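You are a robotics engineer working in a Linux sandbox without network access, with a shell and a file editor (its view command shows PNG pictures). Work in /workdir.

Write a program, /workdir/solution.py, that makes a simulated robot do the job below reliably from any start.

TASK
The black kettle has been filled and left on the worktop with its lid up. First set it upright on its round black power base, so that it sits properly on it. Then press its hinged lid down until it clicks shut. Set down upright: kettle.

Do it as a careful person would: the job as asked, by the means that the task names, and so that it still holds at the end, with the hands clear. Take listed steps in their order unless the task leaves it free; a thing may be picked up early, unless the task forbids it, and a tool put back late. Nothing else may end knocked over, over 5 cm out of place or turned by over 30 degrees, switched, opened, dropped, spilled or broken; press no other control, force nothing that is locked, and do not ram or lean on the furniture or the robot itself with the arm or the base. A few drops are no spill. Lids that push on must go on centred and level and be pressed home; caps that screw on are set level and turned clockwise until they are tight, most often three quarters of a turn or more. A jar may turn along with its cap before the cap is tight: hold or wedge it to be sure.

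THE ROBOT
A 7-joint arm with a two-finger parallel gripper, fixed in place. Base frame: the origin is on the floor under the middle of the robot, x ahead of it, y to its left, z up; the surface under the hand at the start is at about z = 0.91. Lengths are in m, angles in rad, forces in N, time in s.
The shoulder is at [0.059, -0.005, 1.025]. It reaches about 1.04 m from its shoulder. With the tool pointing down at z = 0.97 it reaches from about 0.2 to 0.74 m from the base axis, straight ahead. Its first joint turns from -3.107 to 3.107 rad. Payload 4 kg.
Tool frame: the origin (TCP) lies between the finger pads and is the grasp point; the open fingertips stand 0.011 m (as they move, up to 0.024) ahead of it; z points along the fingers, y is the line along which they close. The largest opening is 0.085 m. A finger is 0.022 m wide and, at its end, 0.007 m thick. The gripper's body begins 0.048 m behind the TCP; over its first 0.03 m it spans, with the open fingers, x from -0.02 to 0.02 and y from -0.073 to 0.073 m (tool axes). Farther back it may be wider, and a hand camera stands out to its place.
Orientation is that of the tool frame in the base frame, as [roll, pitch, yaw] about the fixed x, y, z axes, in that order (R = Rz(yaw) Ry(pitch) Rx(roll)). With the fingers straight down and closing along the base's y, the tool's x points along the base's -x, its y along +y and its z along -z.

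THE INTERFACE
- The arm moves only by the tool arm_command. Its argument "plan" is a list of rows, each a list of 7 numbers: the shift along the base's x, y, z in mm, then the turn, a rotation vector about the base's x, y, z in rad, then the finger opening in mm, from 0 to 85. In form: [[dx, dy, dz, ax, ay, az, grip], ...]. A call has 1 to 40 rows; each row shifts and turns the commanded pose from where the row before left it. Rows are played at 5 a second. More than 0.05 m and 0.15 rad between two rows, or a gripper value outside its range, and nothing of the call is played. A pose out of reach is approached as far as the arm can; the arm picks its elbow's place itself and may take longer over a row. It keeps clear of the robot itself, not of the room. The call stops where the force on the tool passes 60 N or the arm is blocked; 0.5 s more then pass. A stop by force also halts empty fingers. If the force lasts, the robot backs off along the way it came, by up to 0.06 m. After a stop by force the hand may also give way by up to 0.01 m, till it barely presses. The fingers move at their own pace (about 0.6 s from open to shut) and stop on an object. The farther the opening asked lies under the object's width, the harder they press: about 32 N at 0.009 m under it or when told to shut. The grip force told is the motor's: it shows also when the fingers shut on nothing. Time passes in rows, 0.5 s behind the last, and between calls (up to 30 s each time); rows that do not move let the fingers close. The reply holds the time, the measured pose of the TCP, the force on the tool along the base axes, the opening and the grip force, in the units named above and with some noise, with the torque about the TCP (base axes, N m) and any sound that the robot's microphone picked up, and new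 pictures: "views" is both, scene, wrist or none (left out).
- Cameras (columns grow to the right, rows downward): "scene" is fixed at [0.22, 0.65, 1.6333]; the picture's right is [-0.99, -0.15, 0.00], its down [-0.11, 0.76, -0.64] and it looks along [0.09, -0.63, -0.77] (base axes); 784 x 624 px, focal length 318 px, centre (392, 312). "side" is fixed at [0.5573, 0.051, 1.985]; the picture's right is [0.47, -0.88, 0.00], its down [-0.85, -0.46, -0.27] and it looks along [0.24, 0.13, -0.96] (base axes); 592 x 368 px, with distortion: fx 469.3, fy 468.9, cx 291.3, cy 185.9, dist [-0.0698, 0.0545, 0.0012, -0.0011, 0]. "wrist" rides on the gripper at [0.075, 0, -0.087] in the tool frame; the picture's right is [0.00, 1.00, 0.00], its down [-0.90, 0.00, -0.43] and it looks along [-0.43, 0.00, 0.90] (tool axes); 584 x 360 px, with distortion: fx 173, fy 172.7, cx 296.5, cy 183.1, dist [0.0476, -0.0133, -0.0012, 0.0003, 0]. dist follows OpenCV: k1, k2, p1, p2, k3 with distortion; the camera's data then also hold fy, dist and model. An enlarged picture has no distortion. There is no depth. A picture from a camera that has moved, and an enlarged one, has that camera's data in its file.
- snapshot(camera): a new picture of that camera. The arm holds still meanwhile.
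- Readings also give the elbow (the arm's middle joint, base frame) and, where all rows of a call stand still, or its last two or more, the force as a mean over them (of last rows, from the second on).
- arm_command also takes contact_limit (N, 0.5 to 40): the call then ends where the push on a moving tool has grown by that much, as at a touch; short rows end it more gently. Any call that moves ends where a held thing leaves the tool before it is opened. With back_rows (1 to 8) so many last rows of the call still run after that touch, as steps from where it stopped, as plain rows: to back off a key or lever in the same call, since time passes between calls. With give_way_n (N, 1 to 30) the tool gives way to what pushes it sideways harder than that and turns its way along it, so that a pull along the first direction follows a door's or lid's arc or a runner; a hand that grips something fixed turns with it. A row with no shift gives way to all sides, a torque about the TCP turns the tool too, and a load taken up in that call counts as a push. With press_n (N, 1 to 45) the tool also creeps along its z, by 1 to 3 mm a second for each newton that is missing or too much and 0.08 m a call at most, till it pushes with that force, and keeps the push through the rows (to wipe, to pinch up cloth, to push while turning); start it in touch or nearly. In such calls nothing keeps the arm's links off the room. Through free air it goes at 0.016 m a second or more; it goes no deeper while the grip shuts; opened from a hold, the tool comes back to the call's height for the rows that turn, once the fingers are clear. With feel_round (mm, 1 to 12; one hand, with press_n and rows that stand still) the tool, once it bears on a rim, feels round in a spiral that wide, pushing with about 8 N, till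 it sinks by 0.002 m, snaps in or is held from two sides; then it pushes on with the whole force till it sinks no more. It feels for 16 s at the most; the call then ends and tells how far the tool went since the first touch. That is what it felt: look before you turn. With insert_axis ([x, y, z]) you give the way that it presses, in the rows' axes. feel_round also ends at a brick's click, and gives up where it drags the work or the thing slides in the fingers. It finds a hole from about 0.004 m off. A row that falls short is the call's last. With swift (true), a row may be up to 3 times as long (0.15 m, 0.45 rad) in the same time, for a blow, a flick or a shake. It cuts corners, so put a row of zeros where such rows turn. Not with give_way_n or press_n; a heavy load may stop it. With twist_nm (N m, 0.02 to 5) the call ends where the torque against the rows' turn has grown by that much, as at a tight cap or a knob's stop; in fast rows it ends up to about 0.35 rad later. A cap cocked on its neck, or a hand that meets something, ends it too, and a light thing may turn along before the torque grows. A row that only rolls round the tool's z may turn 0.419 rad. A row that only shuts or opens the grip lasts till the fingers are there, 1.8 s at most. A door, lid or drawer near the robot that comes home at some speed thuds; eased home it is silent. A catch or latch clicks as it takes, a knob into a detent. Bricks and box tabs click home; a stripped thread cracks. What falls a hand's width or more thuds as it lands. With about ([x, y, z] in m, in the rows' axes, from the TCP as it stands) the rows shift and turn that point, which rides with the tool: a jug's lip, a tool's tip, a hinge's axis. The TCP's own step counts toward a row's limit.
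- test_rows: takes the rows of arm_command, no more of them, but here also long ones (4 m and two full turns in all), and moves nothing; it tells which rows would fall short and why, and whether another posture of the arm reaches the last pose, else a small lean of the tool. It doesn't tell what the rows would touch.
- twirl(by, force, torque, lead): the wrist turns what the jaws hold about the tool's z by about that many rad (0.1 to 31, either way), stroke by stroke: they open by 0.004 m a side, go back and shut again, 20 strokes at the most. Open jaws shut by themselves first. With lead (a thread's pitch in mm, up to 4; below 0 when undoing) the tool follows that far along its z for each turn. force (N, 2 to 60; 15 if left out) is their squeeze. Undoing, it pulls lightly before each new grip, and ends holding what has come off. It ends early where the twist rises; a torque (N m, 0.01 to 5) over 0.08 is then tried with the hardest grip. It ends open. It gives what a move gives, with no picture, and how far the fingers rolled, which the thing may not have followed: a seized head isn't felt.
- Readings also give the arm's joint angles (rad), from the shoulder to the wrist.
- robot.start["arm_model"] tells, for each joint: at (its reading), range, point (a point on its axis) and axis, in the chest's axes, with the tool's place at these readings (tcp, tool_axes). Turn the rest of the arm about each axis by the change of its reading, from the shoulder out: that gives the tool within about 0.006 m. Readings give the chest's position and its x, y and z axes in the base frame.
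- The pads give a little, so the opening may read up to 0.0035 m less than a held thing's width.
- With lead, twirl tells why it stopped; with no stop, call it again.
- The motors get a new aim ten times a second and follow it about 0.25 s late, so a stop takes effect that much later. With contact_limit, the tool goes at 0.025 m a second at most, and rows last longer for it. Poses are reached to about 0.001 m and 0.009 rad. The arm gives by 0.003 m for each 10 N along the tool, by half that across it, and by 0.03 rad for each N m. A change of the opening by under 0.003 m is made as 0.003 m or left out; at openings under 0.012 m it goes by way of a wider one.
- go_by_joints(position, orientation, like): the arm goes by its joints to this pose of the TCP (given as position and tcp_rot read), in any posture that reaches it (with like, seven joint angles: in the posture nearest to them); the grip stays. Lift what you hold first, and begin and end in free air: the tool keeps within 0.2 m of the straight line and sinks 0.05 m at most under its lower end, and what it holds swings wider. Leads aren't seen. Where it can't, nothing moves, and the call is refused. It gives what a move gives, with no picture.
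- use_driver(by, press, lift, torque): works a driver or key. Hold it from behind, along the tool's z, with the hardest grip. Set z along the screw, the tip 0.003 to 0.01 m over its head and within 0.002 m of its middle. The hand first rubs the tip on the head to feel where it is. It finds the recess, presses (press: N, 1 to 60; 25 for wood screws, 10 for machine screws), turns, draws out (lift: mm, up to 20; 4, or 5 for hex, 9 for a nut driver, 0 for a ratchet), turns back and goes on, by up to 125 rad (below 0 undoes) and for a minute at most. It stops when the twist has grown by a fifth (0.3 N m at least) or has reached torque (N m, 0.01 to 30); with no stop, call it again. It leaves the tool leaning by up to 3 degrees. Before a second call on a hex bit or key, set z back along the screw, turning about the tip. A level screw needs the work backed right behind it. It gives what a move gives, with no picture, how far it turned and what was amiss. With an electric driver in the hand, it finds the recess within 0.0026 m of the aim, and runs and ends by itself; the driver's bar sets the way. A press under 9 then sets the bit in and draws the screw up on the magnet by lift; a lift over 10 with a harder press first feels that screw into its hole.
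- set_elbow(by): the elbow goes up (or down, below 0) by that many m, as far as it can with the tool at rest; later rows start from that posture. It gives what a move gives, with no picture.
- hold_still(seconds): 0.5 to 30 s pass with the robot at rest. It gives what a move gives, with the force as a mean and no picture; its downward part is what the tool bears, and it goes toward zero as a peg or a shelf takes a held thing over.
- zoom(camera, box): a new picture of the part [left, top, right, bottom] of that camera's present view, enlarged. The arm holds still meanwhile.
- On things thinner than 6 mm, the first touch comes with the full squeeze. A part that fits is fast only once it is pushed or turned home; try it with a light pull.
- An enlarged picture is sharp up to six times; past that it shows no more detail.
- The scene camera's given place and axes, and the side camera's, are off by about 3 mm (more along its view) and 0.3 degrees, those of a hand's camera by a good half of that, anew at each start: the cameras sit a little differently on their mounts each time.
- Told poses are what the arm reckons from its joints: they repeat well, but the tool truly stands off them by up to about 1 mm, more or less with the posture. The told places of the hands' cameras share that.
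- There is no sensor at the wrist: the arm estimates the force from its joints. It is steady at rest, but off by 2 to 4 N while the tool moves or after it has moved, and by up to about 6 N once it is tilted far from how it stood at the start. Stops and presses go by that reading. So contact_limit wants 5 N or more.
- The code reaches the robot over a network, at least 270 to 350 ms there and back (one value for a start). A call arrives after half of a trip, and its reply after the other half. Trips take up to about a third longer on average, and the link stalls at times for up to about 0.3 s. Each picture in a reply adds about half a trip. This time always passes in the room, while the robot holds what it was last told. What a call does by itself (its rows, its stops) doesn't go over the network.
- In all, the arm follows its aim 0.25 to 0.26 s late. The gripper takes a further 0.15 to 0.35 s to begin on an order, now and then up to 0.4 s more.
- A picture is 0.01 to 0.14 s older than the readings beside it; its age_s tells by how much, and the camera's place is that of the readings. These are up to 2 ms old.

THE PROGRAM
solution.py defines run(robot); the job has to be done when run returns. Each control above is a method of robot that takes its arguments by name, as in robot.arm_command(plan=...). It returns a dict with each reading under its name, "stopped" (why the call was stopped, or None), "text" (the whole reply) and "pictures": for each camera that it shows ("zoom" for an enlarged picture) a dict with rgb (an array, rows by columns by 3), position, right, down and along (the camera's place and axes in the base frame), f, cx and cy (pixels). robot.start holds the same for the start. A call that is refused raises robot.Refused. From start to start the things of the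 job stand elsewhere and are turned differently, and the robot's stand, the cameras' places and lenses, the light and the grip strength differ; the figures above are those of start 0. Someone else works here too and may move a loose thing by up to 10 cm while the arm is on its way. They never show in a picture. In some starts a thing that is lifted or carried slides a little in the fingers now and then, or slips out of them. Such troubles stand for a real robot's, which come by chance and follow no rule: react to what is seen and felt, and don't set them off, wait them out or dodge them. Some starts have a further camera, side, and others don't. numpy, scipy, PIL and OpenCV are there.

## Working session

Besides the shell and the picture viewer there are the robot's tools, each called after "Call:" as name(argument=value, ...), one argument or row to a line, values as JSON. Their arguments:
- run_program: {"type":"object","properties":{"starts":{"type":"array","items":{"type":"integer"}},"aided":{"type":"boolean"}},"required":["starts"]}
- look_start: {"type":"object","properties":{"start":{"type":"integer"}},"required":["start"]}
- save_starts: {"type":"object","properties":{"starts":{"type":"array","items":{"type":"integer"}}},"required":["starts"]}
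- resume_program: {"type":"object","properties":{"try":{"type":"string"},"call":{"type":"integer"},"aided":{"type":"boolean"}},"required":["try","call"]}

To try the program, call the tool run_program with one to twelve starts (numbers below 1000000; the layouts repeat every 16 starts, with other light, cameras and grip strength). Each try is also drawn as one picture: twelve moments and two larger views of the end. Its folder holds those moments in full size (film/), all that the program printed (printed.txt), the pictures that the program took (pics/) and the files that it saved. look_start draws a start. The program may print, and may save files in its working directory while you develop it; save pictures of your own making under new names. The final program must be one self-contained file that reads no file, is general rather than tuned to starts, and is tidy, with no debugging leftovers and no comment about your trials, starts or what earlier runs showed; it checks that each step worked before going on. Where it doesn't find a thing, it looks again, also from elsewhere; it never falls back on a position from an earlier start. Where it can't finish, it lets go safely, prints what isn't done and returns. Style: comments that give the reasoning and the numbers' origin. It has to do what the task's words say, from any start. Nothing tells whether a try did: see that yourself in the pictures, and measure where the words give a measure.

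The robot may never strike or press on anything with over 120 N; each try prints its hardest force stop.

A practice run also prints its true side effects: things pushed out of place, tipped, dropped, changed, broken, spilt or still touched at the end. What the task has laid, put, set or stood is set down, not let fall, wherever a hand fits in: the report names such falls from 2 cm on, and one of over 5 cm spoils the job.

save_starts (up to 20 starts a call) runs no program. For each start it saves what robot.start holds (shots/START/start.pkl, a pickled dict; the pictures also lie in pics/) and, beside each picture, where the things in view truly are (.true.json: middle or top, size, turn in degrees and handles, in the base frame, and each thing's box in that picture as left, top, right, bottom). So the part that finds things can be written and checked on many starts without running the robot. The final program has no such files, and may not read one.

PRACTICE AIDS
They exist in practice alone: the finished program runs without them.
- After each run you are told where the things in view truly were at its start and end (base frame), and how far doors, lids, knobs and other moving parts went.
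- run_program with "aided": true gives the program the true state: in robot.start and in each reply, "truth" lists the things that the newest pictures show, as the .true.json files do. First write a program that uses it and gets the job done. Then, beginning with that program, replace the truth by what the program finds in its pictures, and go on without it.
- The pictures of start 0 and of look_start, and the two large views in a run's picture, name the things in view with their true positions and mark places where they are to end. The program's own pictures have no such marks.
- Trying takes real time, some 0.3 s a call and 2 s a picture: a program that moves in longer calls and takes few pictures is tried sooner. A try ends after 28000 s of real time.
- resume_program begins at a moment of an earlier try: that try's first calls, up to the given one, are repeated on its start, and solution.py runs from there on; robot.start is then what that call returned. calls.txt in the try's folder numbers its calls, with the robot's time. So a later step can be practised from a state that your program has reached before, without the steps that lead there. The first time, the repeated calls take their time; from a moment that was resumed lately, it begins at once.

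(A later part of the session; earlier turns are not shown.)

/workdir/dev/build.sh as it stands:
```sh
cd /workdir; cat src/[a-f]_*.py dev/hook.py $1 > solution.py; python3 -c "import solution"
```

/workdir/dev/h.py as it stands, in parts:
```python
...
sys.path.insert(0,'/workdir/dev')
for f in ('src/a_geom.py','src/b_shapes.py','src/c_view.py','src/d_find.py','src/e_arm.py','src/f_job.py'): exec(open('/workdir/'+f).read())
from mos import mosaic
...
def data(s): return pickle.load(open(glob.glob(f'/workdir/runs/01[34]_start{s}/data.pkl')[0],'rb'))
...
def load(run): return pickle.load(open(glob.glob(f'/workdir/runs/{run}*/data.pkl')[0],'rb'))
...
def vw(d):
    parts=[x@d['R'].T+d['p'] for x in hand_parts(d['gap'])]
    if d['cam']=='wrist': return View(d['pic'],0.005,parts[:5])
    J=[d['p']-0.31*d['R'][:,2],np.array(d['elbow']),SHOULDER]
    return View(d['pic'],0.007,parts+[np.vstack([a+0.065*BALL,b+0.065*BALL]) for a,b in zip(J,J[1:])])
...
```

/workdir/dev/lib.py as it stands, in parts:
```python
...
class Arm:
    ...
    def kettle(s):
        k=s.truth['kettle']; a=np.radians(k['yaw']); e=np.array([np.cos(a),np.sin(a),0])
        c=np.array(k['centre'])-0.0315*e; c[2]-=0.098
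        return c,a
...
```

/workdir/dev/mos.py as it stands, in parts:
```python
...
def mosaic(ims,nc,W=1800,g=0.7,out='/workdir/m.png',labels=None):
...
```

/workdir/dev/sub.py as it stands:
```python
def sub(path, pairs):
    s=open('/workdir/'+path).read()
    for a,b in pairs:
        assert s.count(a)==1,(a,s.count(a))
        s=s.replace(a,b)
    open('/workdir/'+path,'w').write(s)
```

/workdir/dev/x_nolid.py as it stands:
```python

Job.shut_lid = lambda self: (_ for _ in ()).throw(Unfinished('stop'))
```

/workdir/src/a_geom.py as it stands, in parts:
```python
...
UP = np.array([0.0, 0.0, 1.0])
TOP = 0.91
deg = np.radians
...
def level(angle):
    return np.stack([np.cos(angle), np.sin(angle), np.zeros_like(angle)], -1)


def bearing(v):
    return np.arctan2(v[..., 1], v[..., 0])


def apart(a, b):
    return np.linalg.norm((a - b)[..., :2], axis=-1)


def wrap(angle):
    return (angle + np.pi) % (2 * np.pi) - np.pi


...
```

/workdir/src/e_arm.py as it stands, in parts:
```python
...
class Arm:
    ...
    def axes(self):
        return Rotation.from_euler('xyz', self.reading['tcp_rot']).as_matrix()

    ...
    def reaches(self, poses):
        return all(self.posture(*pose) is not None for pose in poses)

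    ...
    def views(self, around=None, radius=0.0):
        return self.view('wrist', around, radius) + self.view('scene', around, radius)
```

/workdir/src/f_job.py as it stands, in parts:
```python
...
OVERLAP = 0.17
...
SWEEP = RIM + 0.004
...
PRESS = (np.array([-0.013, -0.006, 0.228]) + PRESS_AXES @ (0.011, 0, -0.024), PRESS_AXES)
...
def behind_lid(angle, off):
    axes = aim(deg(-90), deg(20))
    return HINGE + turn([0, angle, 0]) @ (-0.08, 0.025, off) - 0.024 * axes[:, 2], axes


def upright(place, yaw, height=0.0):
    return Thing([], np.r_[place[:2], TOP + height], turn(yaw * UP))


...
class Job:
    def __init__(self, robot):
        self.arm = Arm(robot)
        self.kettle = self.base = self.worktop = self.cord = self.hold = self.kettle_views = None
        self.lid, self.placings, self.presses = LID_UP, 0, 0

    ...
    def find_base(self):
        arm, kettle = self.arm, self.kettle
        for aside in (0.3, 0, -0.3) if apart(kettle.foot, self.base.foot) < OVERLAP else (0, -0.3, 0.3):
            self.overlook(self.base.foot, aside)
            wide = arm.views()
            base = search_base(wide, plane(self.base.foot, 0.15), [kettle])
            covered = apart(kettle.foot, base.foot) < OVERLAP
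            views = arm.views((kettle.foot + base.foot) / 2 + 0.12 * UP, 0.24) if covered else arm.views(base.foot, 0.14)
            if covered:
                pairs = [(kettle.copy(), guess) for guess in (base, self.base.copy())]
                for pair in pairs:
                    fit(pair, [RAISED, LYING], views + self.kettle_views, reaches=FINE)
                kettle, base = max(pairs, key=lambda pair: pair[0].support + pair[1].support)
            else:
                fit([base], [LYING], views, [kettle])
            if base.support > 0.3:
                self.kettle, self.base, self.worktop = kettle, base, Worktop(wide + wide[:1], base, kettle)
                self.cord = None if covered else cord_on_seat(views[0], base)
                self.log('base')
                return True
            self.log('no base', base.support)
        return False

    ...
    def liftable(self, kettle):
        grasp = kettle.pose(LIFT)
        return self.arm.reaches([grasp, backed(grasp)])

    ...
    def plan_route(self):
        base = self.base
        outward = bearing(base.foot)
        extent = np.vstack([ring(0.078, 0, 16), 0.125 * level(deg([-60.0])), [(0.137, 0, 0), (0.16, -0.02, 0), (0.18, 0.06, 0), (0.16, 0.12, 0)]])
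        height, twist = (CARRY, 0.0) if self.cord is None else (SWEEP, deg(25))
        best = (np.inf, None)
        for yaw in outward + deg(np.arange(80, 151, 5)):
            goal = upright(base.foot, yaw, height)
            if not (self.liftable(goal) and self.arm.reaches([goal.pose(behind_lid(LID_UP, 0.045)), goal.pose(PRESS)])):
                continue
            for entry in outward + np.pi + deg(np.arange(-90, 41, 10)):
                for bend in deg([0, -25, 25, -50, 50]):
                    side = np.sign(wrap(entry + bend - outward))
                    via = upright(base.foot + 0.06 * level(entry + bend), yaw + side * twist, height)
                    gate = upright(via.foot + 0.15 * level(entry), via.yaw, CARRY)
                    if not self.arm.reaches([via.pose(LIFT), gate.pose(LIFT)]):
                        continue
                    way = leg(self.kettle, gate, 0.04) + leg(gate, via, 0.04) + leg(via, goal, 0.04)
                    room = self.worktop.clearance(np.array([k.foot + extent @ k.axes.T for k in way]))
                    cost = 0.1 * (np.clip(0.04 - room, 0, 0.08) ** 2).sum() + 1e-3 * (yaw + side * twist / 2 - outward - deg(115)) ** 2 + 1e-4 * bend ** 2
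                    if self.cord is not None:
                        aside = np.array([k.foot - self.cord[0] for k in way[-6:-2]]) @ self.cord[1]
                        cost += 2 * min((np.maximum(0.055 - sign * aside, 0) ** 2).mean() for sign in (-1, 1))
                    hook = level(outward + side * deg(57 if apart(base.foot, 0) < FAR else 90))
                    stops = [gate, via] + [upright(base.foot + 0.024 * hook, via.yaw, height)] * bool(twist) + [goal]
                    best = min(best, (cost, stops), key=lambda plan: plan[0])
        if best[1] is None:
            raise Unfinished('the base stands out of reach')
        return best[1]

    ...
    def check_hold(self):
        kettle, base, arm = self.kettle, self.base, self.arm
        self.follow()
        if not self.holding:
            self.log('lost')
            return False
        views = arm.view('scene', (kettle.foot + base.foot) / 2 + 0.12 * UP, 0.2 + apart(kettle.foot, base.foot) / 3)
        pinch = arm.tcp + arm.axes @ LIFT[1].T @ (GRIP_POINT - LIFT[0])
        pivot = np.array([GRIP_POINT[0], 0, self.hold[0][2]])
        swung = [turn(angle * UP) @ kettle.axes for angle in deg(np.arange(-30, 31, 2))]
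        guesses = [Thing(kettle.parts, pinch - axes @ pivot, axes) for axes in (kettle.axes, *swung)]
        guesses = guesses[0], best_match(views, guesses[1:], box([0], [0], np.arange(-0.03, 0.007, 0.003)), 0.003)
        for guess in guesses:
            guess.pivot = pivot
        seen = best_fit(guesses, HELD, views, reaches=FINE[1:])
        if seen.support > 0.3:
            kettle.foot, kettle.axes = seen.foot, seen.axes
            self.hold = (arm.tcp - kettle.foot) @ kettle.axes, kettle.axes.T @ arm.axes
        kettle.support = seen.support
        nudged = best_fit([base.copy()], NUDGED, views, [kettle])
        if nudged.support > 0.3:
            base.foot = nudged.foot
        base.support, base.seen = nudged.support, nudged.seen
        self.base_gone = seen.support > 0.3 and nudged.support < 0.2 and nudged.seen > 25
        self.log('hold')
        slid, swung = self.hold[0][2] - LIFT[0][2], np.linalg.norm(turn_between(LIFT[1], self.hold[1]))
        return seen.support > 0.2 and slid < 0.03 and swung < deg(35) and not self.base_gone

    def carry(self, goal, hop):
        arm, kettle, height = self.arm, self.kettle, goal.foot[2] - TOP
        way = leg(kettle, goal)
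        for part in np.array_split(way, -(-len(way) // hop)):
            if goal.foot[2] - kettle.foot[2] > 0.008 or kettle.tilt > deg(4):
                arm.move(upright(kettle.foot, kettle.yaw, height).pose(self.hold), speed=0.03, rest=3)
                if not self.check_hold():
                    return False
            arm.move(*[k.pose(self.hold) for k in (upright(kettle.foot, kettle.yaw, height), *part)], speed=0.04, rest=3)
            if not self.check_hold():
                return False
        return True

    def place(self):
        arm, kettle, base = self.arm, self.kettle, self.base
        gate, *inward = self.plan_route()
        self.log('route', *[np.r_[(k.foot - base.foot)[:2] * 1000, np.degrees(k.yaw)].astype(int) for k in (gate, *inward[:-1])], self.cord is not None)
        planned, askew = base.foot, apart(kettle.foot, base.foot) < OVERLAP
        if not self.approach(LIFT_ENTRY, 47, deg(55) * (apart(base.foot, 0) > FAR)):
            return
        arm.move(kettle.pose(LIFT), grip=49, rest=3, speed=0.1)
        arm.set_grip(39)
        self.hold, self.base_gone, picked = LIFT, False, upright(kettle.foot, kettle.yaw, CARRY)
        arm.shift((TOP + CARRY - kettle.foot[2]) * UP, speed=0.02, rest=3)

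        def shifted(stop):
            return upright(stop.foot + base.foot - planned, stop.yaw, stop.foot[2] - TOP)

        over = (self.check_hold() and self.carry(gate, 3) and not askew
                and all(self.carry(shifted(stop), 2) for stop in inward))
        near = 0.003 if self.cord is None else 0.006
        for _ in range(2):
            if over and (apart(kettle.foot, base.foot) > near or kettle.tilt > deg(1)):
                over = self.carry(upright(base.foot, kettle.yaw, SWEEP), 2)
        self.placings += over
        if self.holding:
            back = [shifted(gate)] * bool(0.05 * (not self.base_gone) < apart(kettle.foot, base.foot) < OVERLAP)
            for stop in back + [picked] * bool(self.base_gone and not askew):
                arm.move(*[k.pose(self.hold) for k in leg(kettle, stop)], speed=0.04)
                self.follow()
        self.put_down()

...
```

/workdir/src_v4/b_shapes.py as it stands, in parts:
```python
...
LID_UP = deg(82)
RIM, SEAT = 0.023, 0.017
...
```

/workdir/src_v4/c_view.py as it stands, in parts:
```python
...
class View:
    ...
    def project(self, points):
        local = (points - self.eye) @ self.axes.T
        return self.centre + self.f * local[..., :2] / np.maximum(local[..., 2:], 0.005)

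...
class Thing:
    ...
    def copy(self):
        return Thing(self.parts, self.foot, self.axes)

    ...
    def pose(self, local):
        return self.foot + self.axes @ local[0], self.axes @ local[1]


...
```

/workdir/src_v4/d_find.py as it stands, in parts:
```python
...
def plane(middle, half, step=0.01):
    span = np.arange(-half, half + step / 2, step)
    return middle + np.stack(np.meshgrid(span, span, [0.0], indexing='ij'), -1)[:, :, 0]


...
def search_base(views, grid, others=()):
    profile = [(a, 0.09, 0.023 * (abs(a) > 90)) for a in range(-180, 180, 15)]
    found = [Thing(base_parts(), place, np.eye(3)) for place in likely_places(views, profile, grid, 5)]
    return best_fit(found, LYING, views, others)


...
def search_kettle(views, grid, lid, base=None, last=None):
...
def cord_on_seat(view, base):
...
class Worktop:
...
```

```bash
cd /workdir/dev && cat > cordtop.py <<'EOF'
from h import *
ims=[];labs=[]
for run in sys.argv[1:]:
    D=load(run); d=[x for x in D if x.get('tag')=='base'][0]; i=[k for k,x in enumerate(D) if x is d][0]
    w=vw(D[i-1]); s=vw(d)
    base=search_base([w,s],plane(np.r_[0.75,-0.1,TOP],0.6))
    g=plane(base.foot+SEAT*UP,0.14,0.001)
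    px=w.project(g).astype(np.float32)
    im=cv2.remap(w.rgb[:,:,::-1].copy(),px[...,0],px[...,1],cv2.INTER_LINEAR)
    im=np.clip(255*(im/255.)**0.5,0,255).astype(np.uint8)
    c=cord_on_seat(w,base)
    def P(p): return (int((p[1]-base.foot[1])*1000+140),int((p[0]-base.foot[0])*1000+140))
    if c is not None:
        cv2.circle(im,P(c[0]),3,(0,0,255),-1); cv2.line(im,P(c[0]),P(c[0]+0.03*c[1]),(0,0,255),1)
    cv2.line(im,P(base.foot),P(base.foot+0.1*level(bearing(base.foot))),(0,255,0),1)
    im=im[::-1,::-1].copy()
    ims.append(cv2.resize(im,None,fx=1.5,fy=1.5)); labs.append(run)
    print(run,base.foot,np.degrees(bearing(base.foot)),None if c is None else ((c[0]-base.foot)*1000,c[1]))
mosaic(ims,4,labels=labs)
EOF
python3 cordtop.py 044_start14 039_start110 044_start2 039_start114 044_start13 039_start109 039_start112 036_start32
```

```text
044_start14 [ 0.824 -0.149  0.91 ] -10.233083267243469 (array([-30.06,   4.76,  17.  ]), array([-0.769, -0.64 ,  0.   ]))
039_start110 [ 0.825 -0.149  0.91 ] -10.225594356973938 (array([-29.092,   8.551,  17.   ]), array([-0.751, -0.661,  0.   ]))
044_start2 [ 0.803 -0.115  0.91 ] -8.182135003429883 (array([-15.58 ,  24.576,  17.   ]), array([-0.719, -0.695,  0.   ]))
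039_start114 [ 0.803 -0.118  0.91 ] -8.34282426636528 (array([-17.885,  23.288,  17.   ]), array([-0.708, -0.706,  0.   ]))
044_start13 [ 0.889 -0.221  0.91 ] -13.941594901894947 (array([-22.829,   4.685,  17.   ]), array([-0.094, -0.996,  0.   ]))
039_start109 [ 0.887 -0.222  0.91 ] -14.029222536345062 (array([-26.803,   8.972,  17.   ]), array([-0.105, -0.995,  0.   ]))
039_start112 [ 0.839 -0.136  0.91 ] -9.202104956304975 (array([11.737, 44.58 , 17.   ]), array([-0.909, -0.417,  0.   ]))
036_start32 [ 0.842 -0.135  0.91 ] -9.09541241293469 (array([ 9.15, 45.85, 17.  ]), array([-0.878, -0.48 ,  0.   ]))
```

View /workdir/m.png

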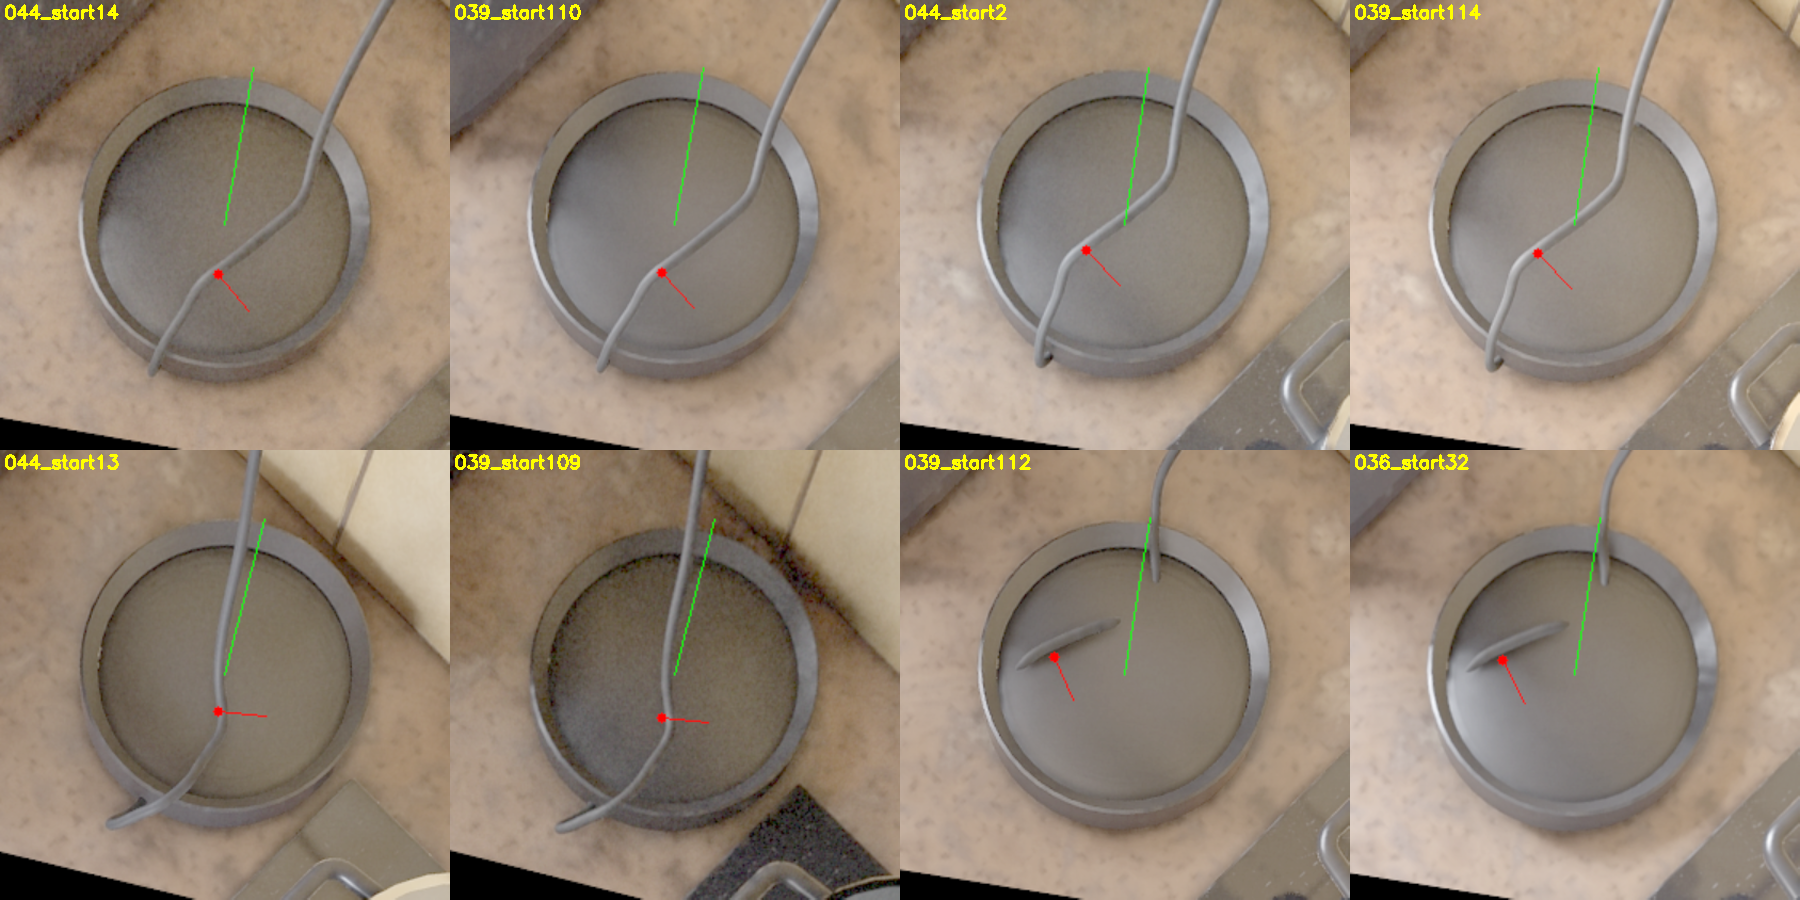

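```bash
cd /workdir/dev && cat > replan.py <<'EOF'
from h import *
class Rb:
    def __init__(s,n): s.start=pickle.load(open(f'/workdir/shots/{n}/start.pkl','rb'))
def setup(run):
    D=load(run); n=int(run.split('start')[1])%16
    i=[k for k,x in enumerate(D) if x.get('tag')=='base'][0]
    j=[k for k,x in enumerate(D) if x.get('tag')=='find'][0]
    job=Job(Rb(n))
    wide=[vw(D[i-3]),vw(D[i-2])]; z=[vw(D[i-1]),vw(D[i])]
    kv=[vw(D[j-1]),vw(D[j])]
    g=plane(np.r_[0.7,0,TOP],0.7)
    job.kettle=search_kettle(kv,g,LID_UP); job.base=search_base(z,g,[job.kettle])
    job.worktop=Worktop(wide+wide[:1],job.base,job.kettle); job.cord=cord_on_seat(z[0],job.base)
    return job
if __name__=='__main__':
  ims=[]
  for run in sys.argv[1:]:
    job=setup(run); base=job.base
    st=job.plan_route()
    print(run,[np.r_[(k.foot-base.foot)[:2]*1000,np.degrees(k.yaw)].astype(int).tolist() for k in st], 'out %.0f'%np.degrees(bearing(base.foot)))
    out=bearing(base.foot)
    print('  liftable', [int(np.degrees(y-out)+.5) for y in out+deg(np.arange(60,200,5)) if job.liftable(upright(base.foot,y,SWEEP))])
    print('  lid ok', [int(np.degrees(y-out)+.5) for y in out+deg(np.arange(60,200,5)) if job.arm.reaches([upright(base.foot,y,SWEEP).pose(p) for p in (behind_lid(LID_UP,.045),PRESS)])])
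    im=np.where(job.worktop.room[...,None]>0,(220,220,220),(90,90,90)).astype(np.uint8); im=cv2.resize(im,None,fx=5,fy=5,interpolation=0)
    def P(p): c=(p-job.worktop.corner)/0.002+2.5; return (int(c[1]),int(c[0]))
    cv2.circle(im,P(base.foot),45,(0,0,0),1)
    for k in [job.kettle]+list(st):
        cv2.circle(im,P(k.foot),39,(0,0,255),1)
        pts=[k.foot+k.axes@np.array(p) for p in [(0.078,0,0),(0.137,0,0),(0.16,-0.02,0),(0.18,0.06,0),(0.16,0.12,0)]]
        cv2.polylines(im,[np.array([P(p) for p in pts])],False,(255,0,0),1)
    ims.append(im[::-1,::-1].copy())
  mosaic(ims,3,labels=sys.argv[1:])
EOF
OMP_NUM_THREADS=1 python3 replan.py 044_start14 039_start110 044_start2 044_start13 044_start45 039_start112
```

```text
044_start14 [[-173, 86, 104], [-59, -10, 104], [9, -22, 104], [0, 0, 129]] out -10
  liftable [60, 65, 70, 75, 80, 85, 90, 95, 100, 105, 110, 115, 120, 125, 130, 135, 140, 145, 150, 155, 160, 165, 170]
  lid ok [60, 65, 70, 75, 80, 85, 90, 95, 100, 105, 110, 115, 120, 125, 130, 135, 140]
039_start110 [[-173, 86, 104], [-59, -10, 104], [9, -22, 104], [0, 0, 129]] out -10
  liftable [60, 65, 70, 75, 80, 85, 90, 95, 100, 105, 110, 115, 120, 125, 130, 135, 140, 145, 150, 155, 160, 165, 170]
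  lid ok [60, 65, 70, 75, 80, 85, 90, 95, 100, 105, 110, 115, 120, 125, 130, 135, 140]
044_start2 [[-52, 199, 131], [3, 59, 131], [15, 18, 131], [0, 0, 106]] out -8
  liftable [60, 65, 70, 75, 80, 85, 90, 95, 100, 105, 110, 115, 120, 125, 130, 135, 140, 145, 150, 155, 160, 165, 170]
  lid ok [60, 65, 70, 75, 80, 85, 90, 95, 100, 105, 110, 115, 120, 125, 130, 135, 140, 145]
044_start13 [[-129, 160, 116], [-21, 55, 116], [5, 23, 116], [0, 0, 91]] out -14
  liftable [65, 70, 75, 80, 85, 90, 95, 100, 105, 110, 115, 120, 125, 130, 135, 140, 145, 150, 155, 160]
  lid ok [65, 70, 75, 80, 85, 90, 95, 100, 105, 110, 115, 120, 125]
044_start45 [[-123, 169, 120], [-35, 48, 120], [5, 23, 120], [0, 0, 95]] out -14
  liftable [65, 70, 75, 80, 85, 90, 95, 100, 105, 110, 115, 120, 125, 130, 135, 140, 145, 150, 155, 160]
  lid ok [60, 65, 70, 75, 80, 85, 90, 95, 100, 105, 110, 115, 120, 125]
039_start112 [[-162, 132, 115], [-46, 37, 115], [16, 17, 115], [0, 0, 90]] out -9
  liftable [60, 65, 70, 75, 80, 85, 90, 95, 100, 105, 110, 115, 120, 125, 130, 135, 140, 145, 150, 155, 160, 165]
  lid ok [60, 65, 70, 75, 80, 85, 90, 95, 100, 105, 110, 115, 120, 125, 130, 135, 140]
```

View /workdir/m.png

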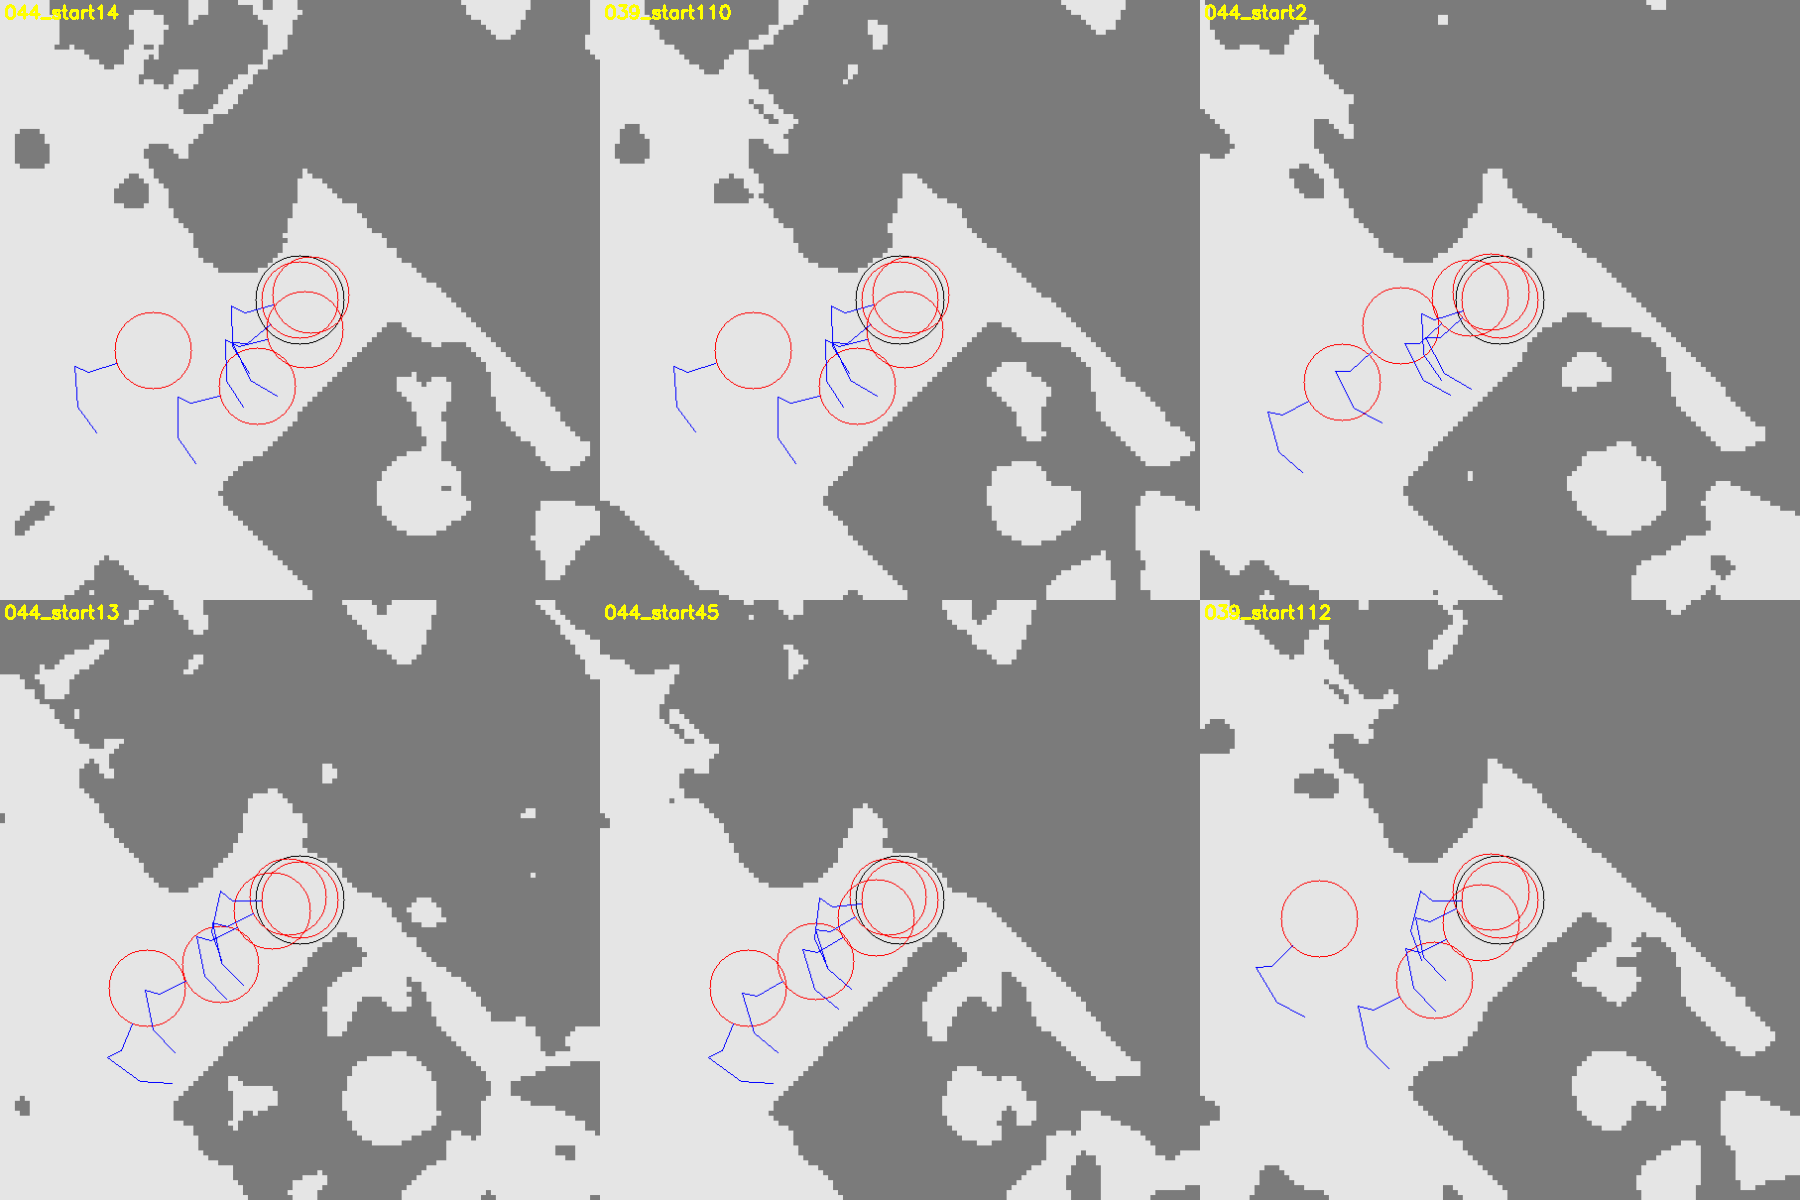

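```bash
cd /workdir && grep -E 'hold|route|down' runs/044_start14/log.txt | sed -E 's/ +/ /g; s/\[ /[/g; s/ q\[.*//; s/ lid82//; s/ eK.*T k-b/ T/' | cut -c1-170 | sed -n 1,14p; cd dev; cat > basemove.py <<'EOF'
import pickle,glob,sys,numpy as np
for pat in sys.argv[1:]:
  for f in sorted(glob.glob(f'/workdir/runs/{pat}*/data.pkl')):
    D=[d for d in pickle.load(open(f,'rb')) if 'kettle base' in d['truth']]
    if not D: continue
    b0=np.array(D[0]['truth']['kettle base']['top']); y0=D[0]['truth']['kettle base']['yaw']
    out=[]; last=None
    for d in D:
        b=d['truth']['kettle base']; v=(int(1000*np.linalg.norm((np.array(b['top'])-b0)[:2])),int(b['yaw']-y0))
        if v!=last: out.append('%.0f:%d/%d'%(d['time'],*v)); last=v
    print(f.split('/')[-2],' '.join(out))
EOF
python3 basemove.py 043 044
```

```text
 23.5 route [-173.0, 86.0, 104.0] [-59.0, -10.0, 104.0] [9.0, -22.0, 104.0] 1.0
 49.2 hold K [728 151 946] y111 ln[1.3 -0.2] s0.49 B s0.62 k-b[-99 299 36] | T[-95 300 40] ln[1.8 0.8] by58 n109 | F[1 0 -14] g44.1/20
 53.2 hold K [709 98 948] y109 ln[0.1 0.5] s0.53 B s0.65 k-b[-117 245 38] | T[-115 247 42] ln[0.4 1.1] by58 n79 | F[0 1 -14] g44.1/20
 57.3 hold K [689 44 950] y108 ln[0.5 -0.1] s0.60 B s0.70 k-b[-137 190 40] | T[-135 194 42] ln[0.2 0.6] by58 n58 | F[1 -1 -15] g44.4/20
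 62.3 hold K [671 -10 947] y107 ln[0.2 -0.1] s0.62 B s0.52 k-b[-155 137 37] | T[-155 139 40] ln[0.1 0.4] by58 n23 | F[1 0 -15] g44.4/20
 66.7 hold K [650 -62 950] y105 ln[0.2 0.4] s0.58 B s0.66 k-b[-175 85 40] | T[-176 87 41] ln[-0.2 0.8] by58 n52 | F[2 -1 -15] g44.4/20
 70.3 hold K [666 -87 930] y102 ln[-0.4 -2.7] s0.50 B s0.66 k-b[-159 61 20] | T[-163 62 23] ln[-0.4 -2.8] by58 n50 | F[-1 3 -13] g44.1/20
 74.3 hold K [680 -116 936] y93 ln[-0.4 -0.9] s0.59 B s0.40 k-b[-149 39 26] | T[-168 49 29] ln[-0.6 -1. ] by69 n58 | F[0 1 -15] g46.4/25
 78.7 hold K [745 -133 938] y107 ln[0.9 1.7] s0.55 B s0.06 k-b[-84 22 28] | T[-125 33 33] ln[1.7 2.4] by66 n47 | F[1 1 -12] g44.7/23
 99.2 down K [720 147 907] y108 ln[0.9 -0.1] s0.55 B s0.06 k-b[-109 302 -3] | T[-148 314 2] ln[1.6 0.8] by66 | F[1 0 -12] g44.4/22
124.8 route [-148.0, 142.0, 139.0] [-53.0, 26.0, 139.0] [4.0, 23.0, 139.0] 1.0
152.8 hold K [724 150 943] y110 ln[1. -0.8] s0.52 B s0.55 k-b[-146 316 33] | T[-145 319 39] ln[1.6 0.1] by66 n109 | F[0 0 -15] g44.4/19
157.6 hold K [723 91 950] y120 ln[0.5 0.1] s0.53 B s0.65 k-b[-146 257 40] | T[-147 259 44] ln[0.8 0.5] by66 n80 | F[1 1 -14] g44.4/19
162.7 hold K [722 35 951] y130 ln[0.1 -0.2] s0.57 B s0.67 k-b[-148 201 41] | T[-149 203 42] ln[-0.1 0.3] by66 n55 | F[2 1 -15] g44.7/19
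043_start109 13:0/0 82:2/2 97:3/3
043_start13 13:0/0 93:1/1 99:2/2 101:3/2 104:3/3 165:4/3 170:2/6 249:3/7 253:18/17 276:19/17
044_start13 13:0/0 92:1/1 94:2/2 98:5/5 100:7/8 103:10/11 122:10/12
044_start14 13:0/0 74:26/11 79:49/8 174:57/13 178:76/24 182:90/34 185:97/38 319:98/39 342:99/39
044_start2 12:0/0 92:12/9 95:18/13 98:22/16
044_start45 12:0/0 76:2/3 80:15/12 91:17/13
```

```bash
cd /workdir && cp -r src src_v5 && cat > /tmp/e.py <<'EOF'
exec(open('dev/sub.py').read())
sub('src/f_job.py',[
("""                    side = np.sign(wrap(entry + bend - outward))
""","""                    side = np.sign(wrap(entry + bend - outward))
                    if twist and max(side * (a - outward) % (2 * np.pi) for a in (entry, entry + bend)) > deg(152):
                        continue
"""),
("""            if goal.foot[2] - kettle.foot[2] > 0.008 or kettle.tilt > deg(4):
""","""            grazing = abs(apart(kettle.foot, self.base.foot) - OVERLAP) < 0.03 and kettle.foot[2] - 0.078 * kettle.tilt < TOP + RIM
            if goal.foot[2] - kettle.foot[2] > 0.008 or kettle.tilt > deg(4) or grazing:
"""),
("""all(self.carry(shifted(stop), 2) for stop in inward))
""","""all(self.carry(shifted(stop), 2 if self.cord is None else 1) for stop in inward))
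        self.sweeping &= not (self.base_gone and apart(kettle.foot, base.foot) < OVERLAP)
"""),
("""        self.base_gone = seen.support > 0.3 and nudged.support < 0.2 and nudged.seen > 25
""","""        self.base_gone = seen.support > 0.3 and nudged.support < 0.2 and nudged.seen > 25 or apart(base.foot, self.base_place) > 0.035
"""),
("""        planned, askew = base.foot, apart(kettle.foot, base.foot) < OVERLAP
""","""        self.base_place, askew = base.foot, apart(kettle.foot, base.foot) < OVERLAP
"""),
("stop.foot + base.foot - planned, stop.yaw","stop.foot + base.foot - self.base_place, stop.yaw"),
("self.cord = None if covered else cord_on_seat(views[0], base)","self.cord = cord_on_seat(views[0], base) if self.sweeping and not covered else None"),
("self.lid, self.placings, self.presses = LID_UP, 0, 0","self.lid, self.placings, self.presses, self.sweeping = LID_UP, 0, 0, True"),
])
EOF
python3 /tmp/e.py; cd dev; OMP_NUM_THREADS=1 python3 replan.py 044_start14 039_start110 044_start2 044_start13 044_start45 039_start112 | grep -v 'lift\|lid ok'
```

```text
044_start14 [[-71, 197, 149], [-20, 56, 149], [16, 17, 149], [0, 0, 124]] out -10
039_start110 [[-71, 197, 149], [-20, 56, 149], [16, 17, 149], [0, 0, 124]] out -10
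044_start2 [[-52, 199, 131], [3, 59, 131], [15, 18, 131], [0, 0, 106]] out -8
044_start13 [[-129, 160, 116], [-21, 55, 116], [5, 23, 116], [0, 0, 91]] out -14
044_start45 [[-123, 169, 120], [-35, 48, 120], [5, 23, 120], [0, 0, 95]] out -14
039_start112 [[-162, 132, 115], [-46, 37, 115], [16, 17, 115], [0, 0, 90]] out -9
```

View /workdir/m.png

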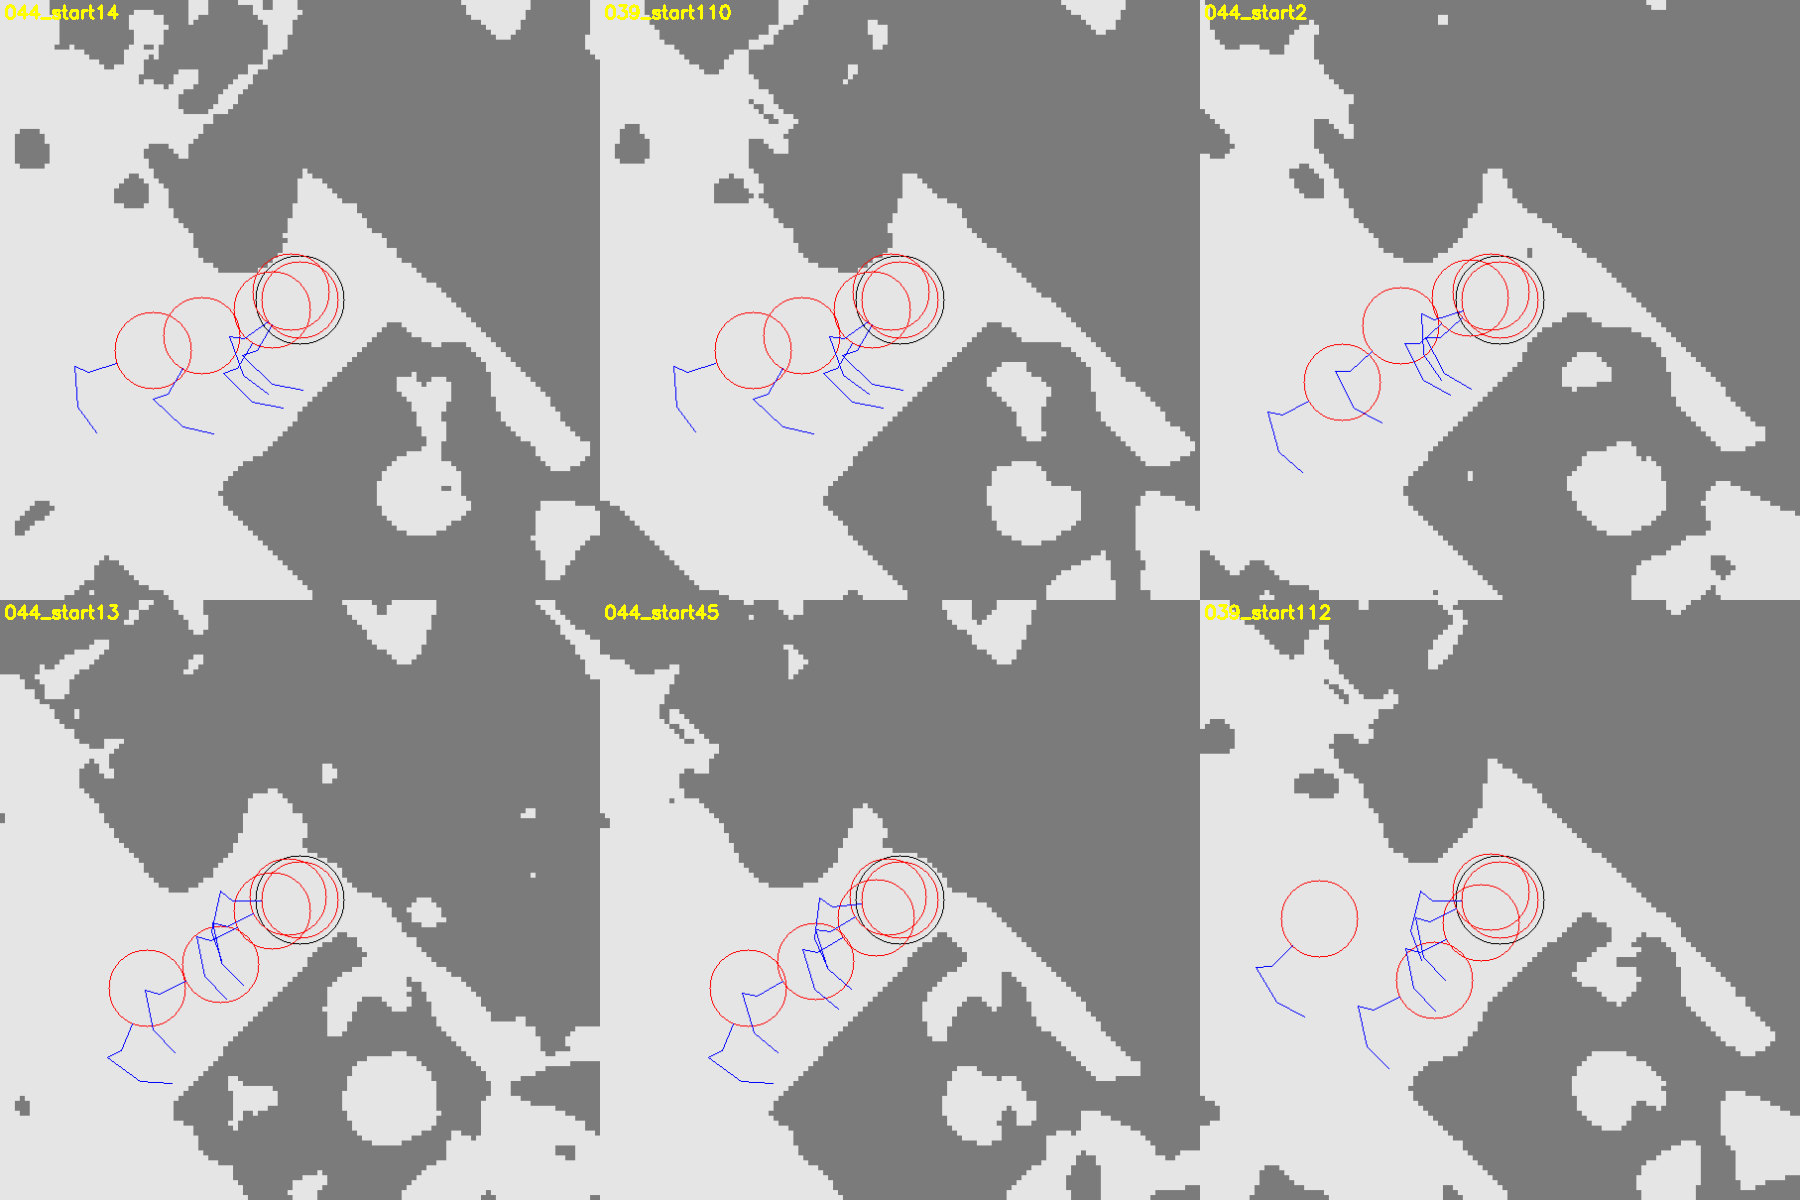

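```bash
cd /workdir && sh dev/build.sh dev/x_nolid.py
```

```text
(no output)
```

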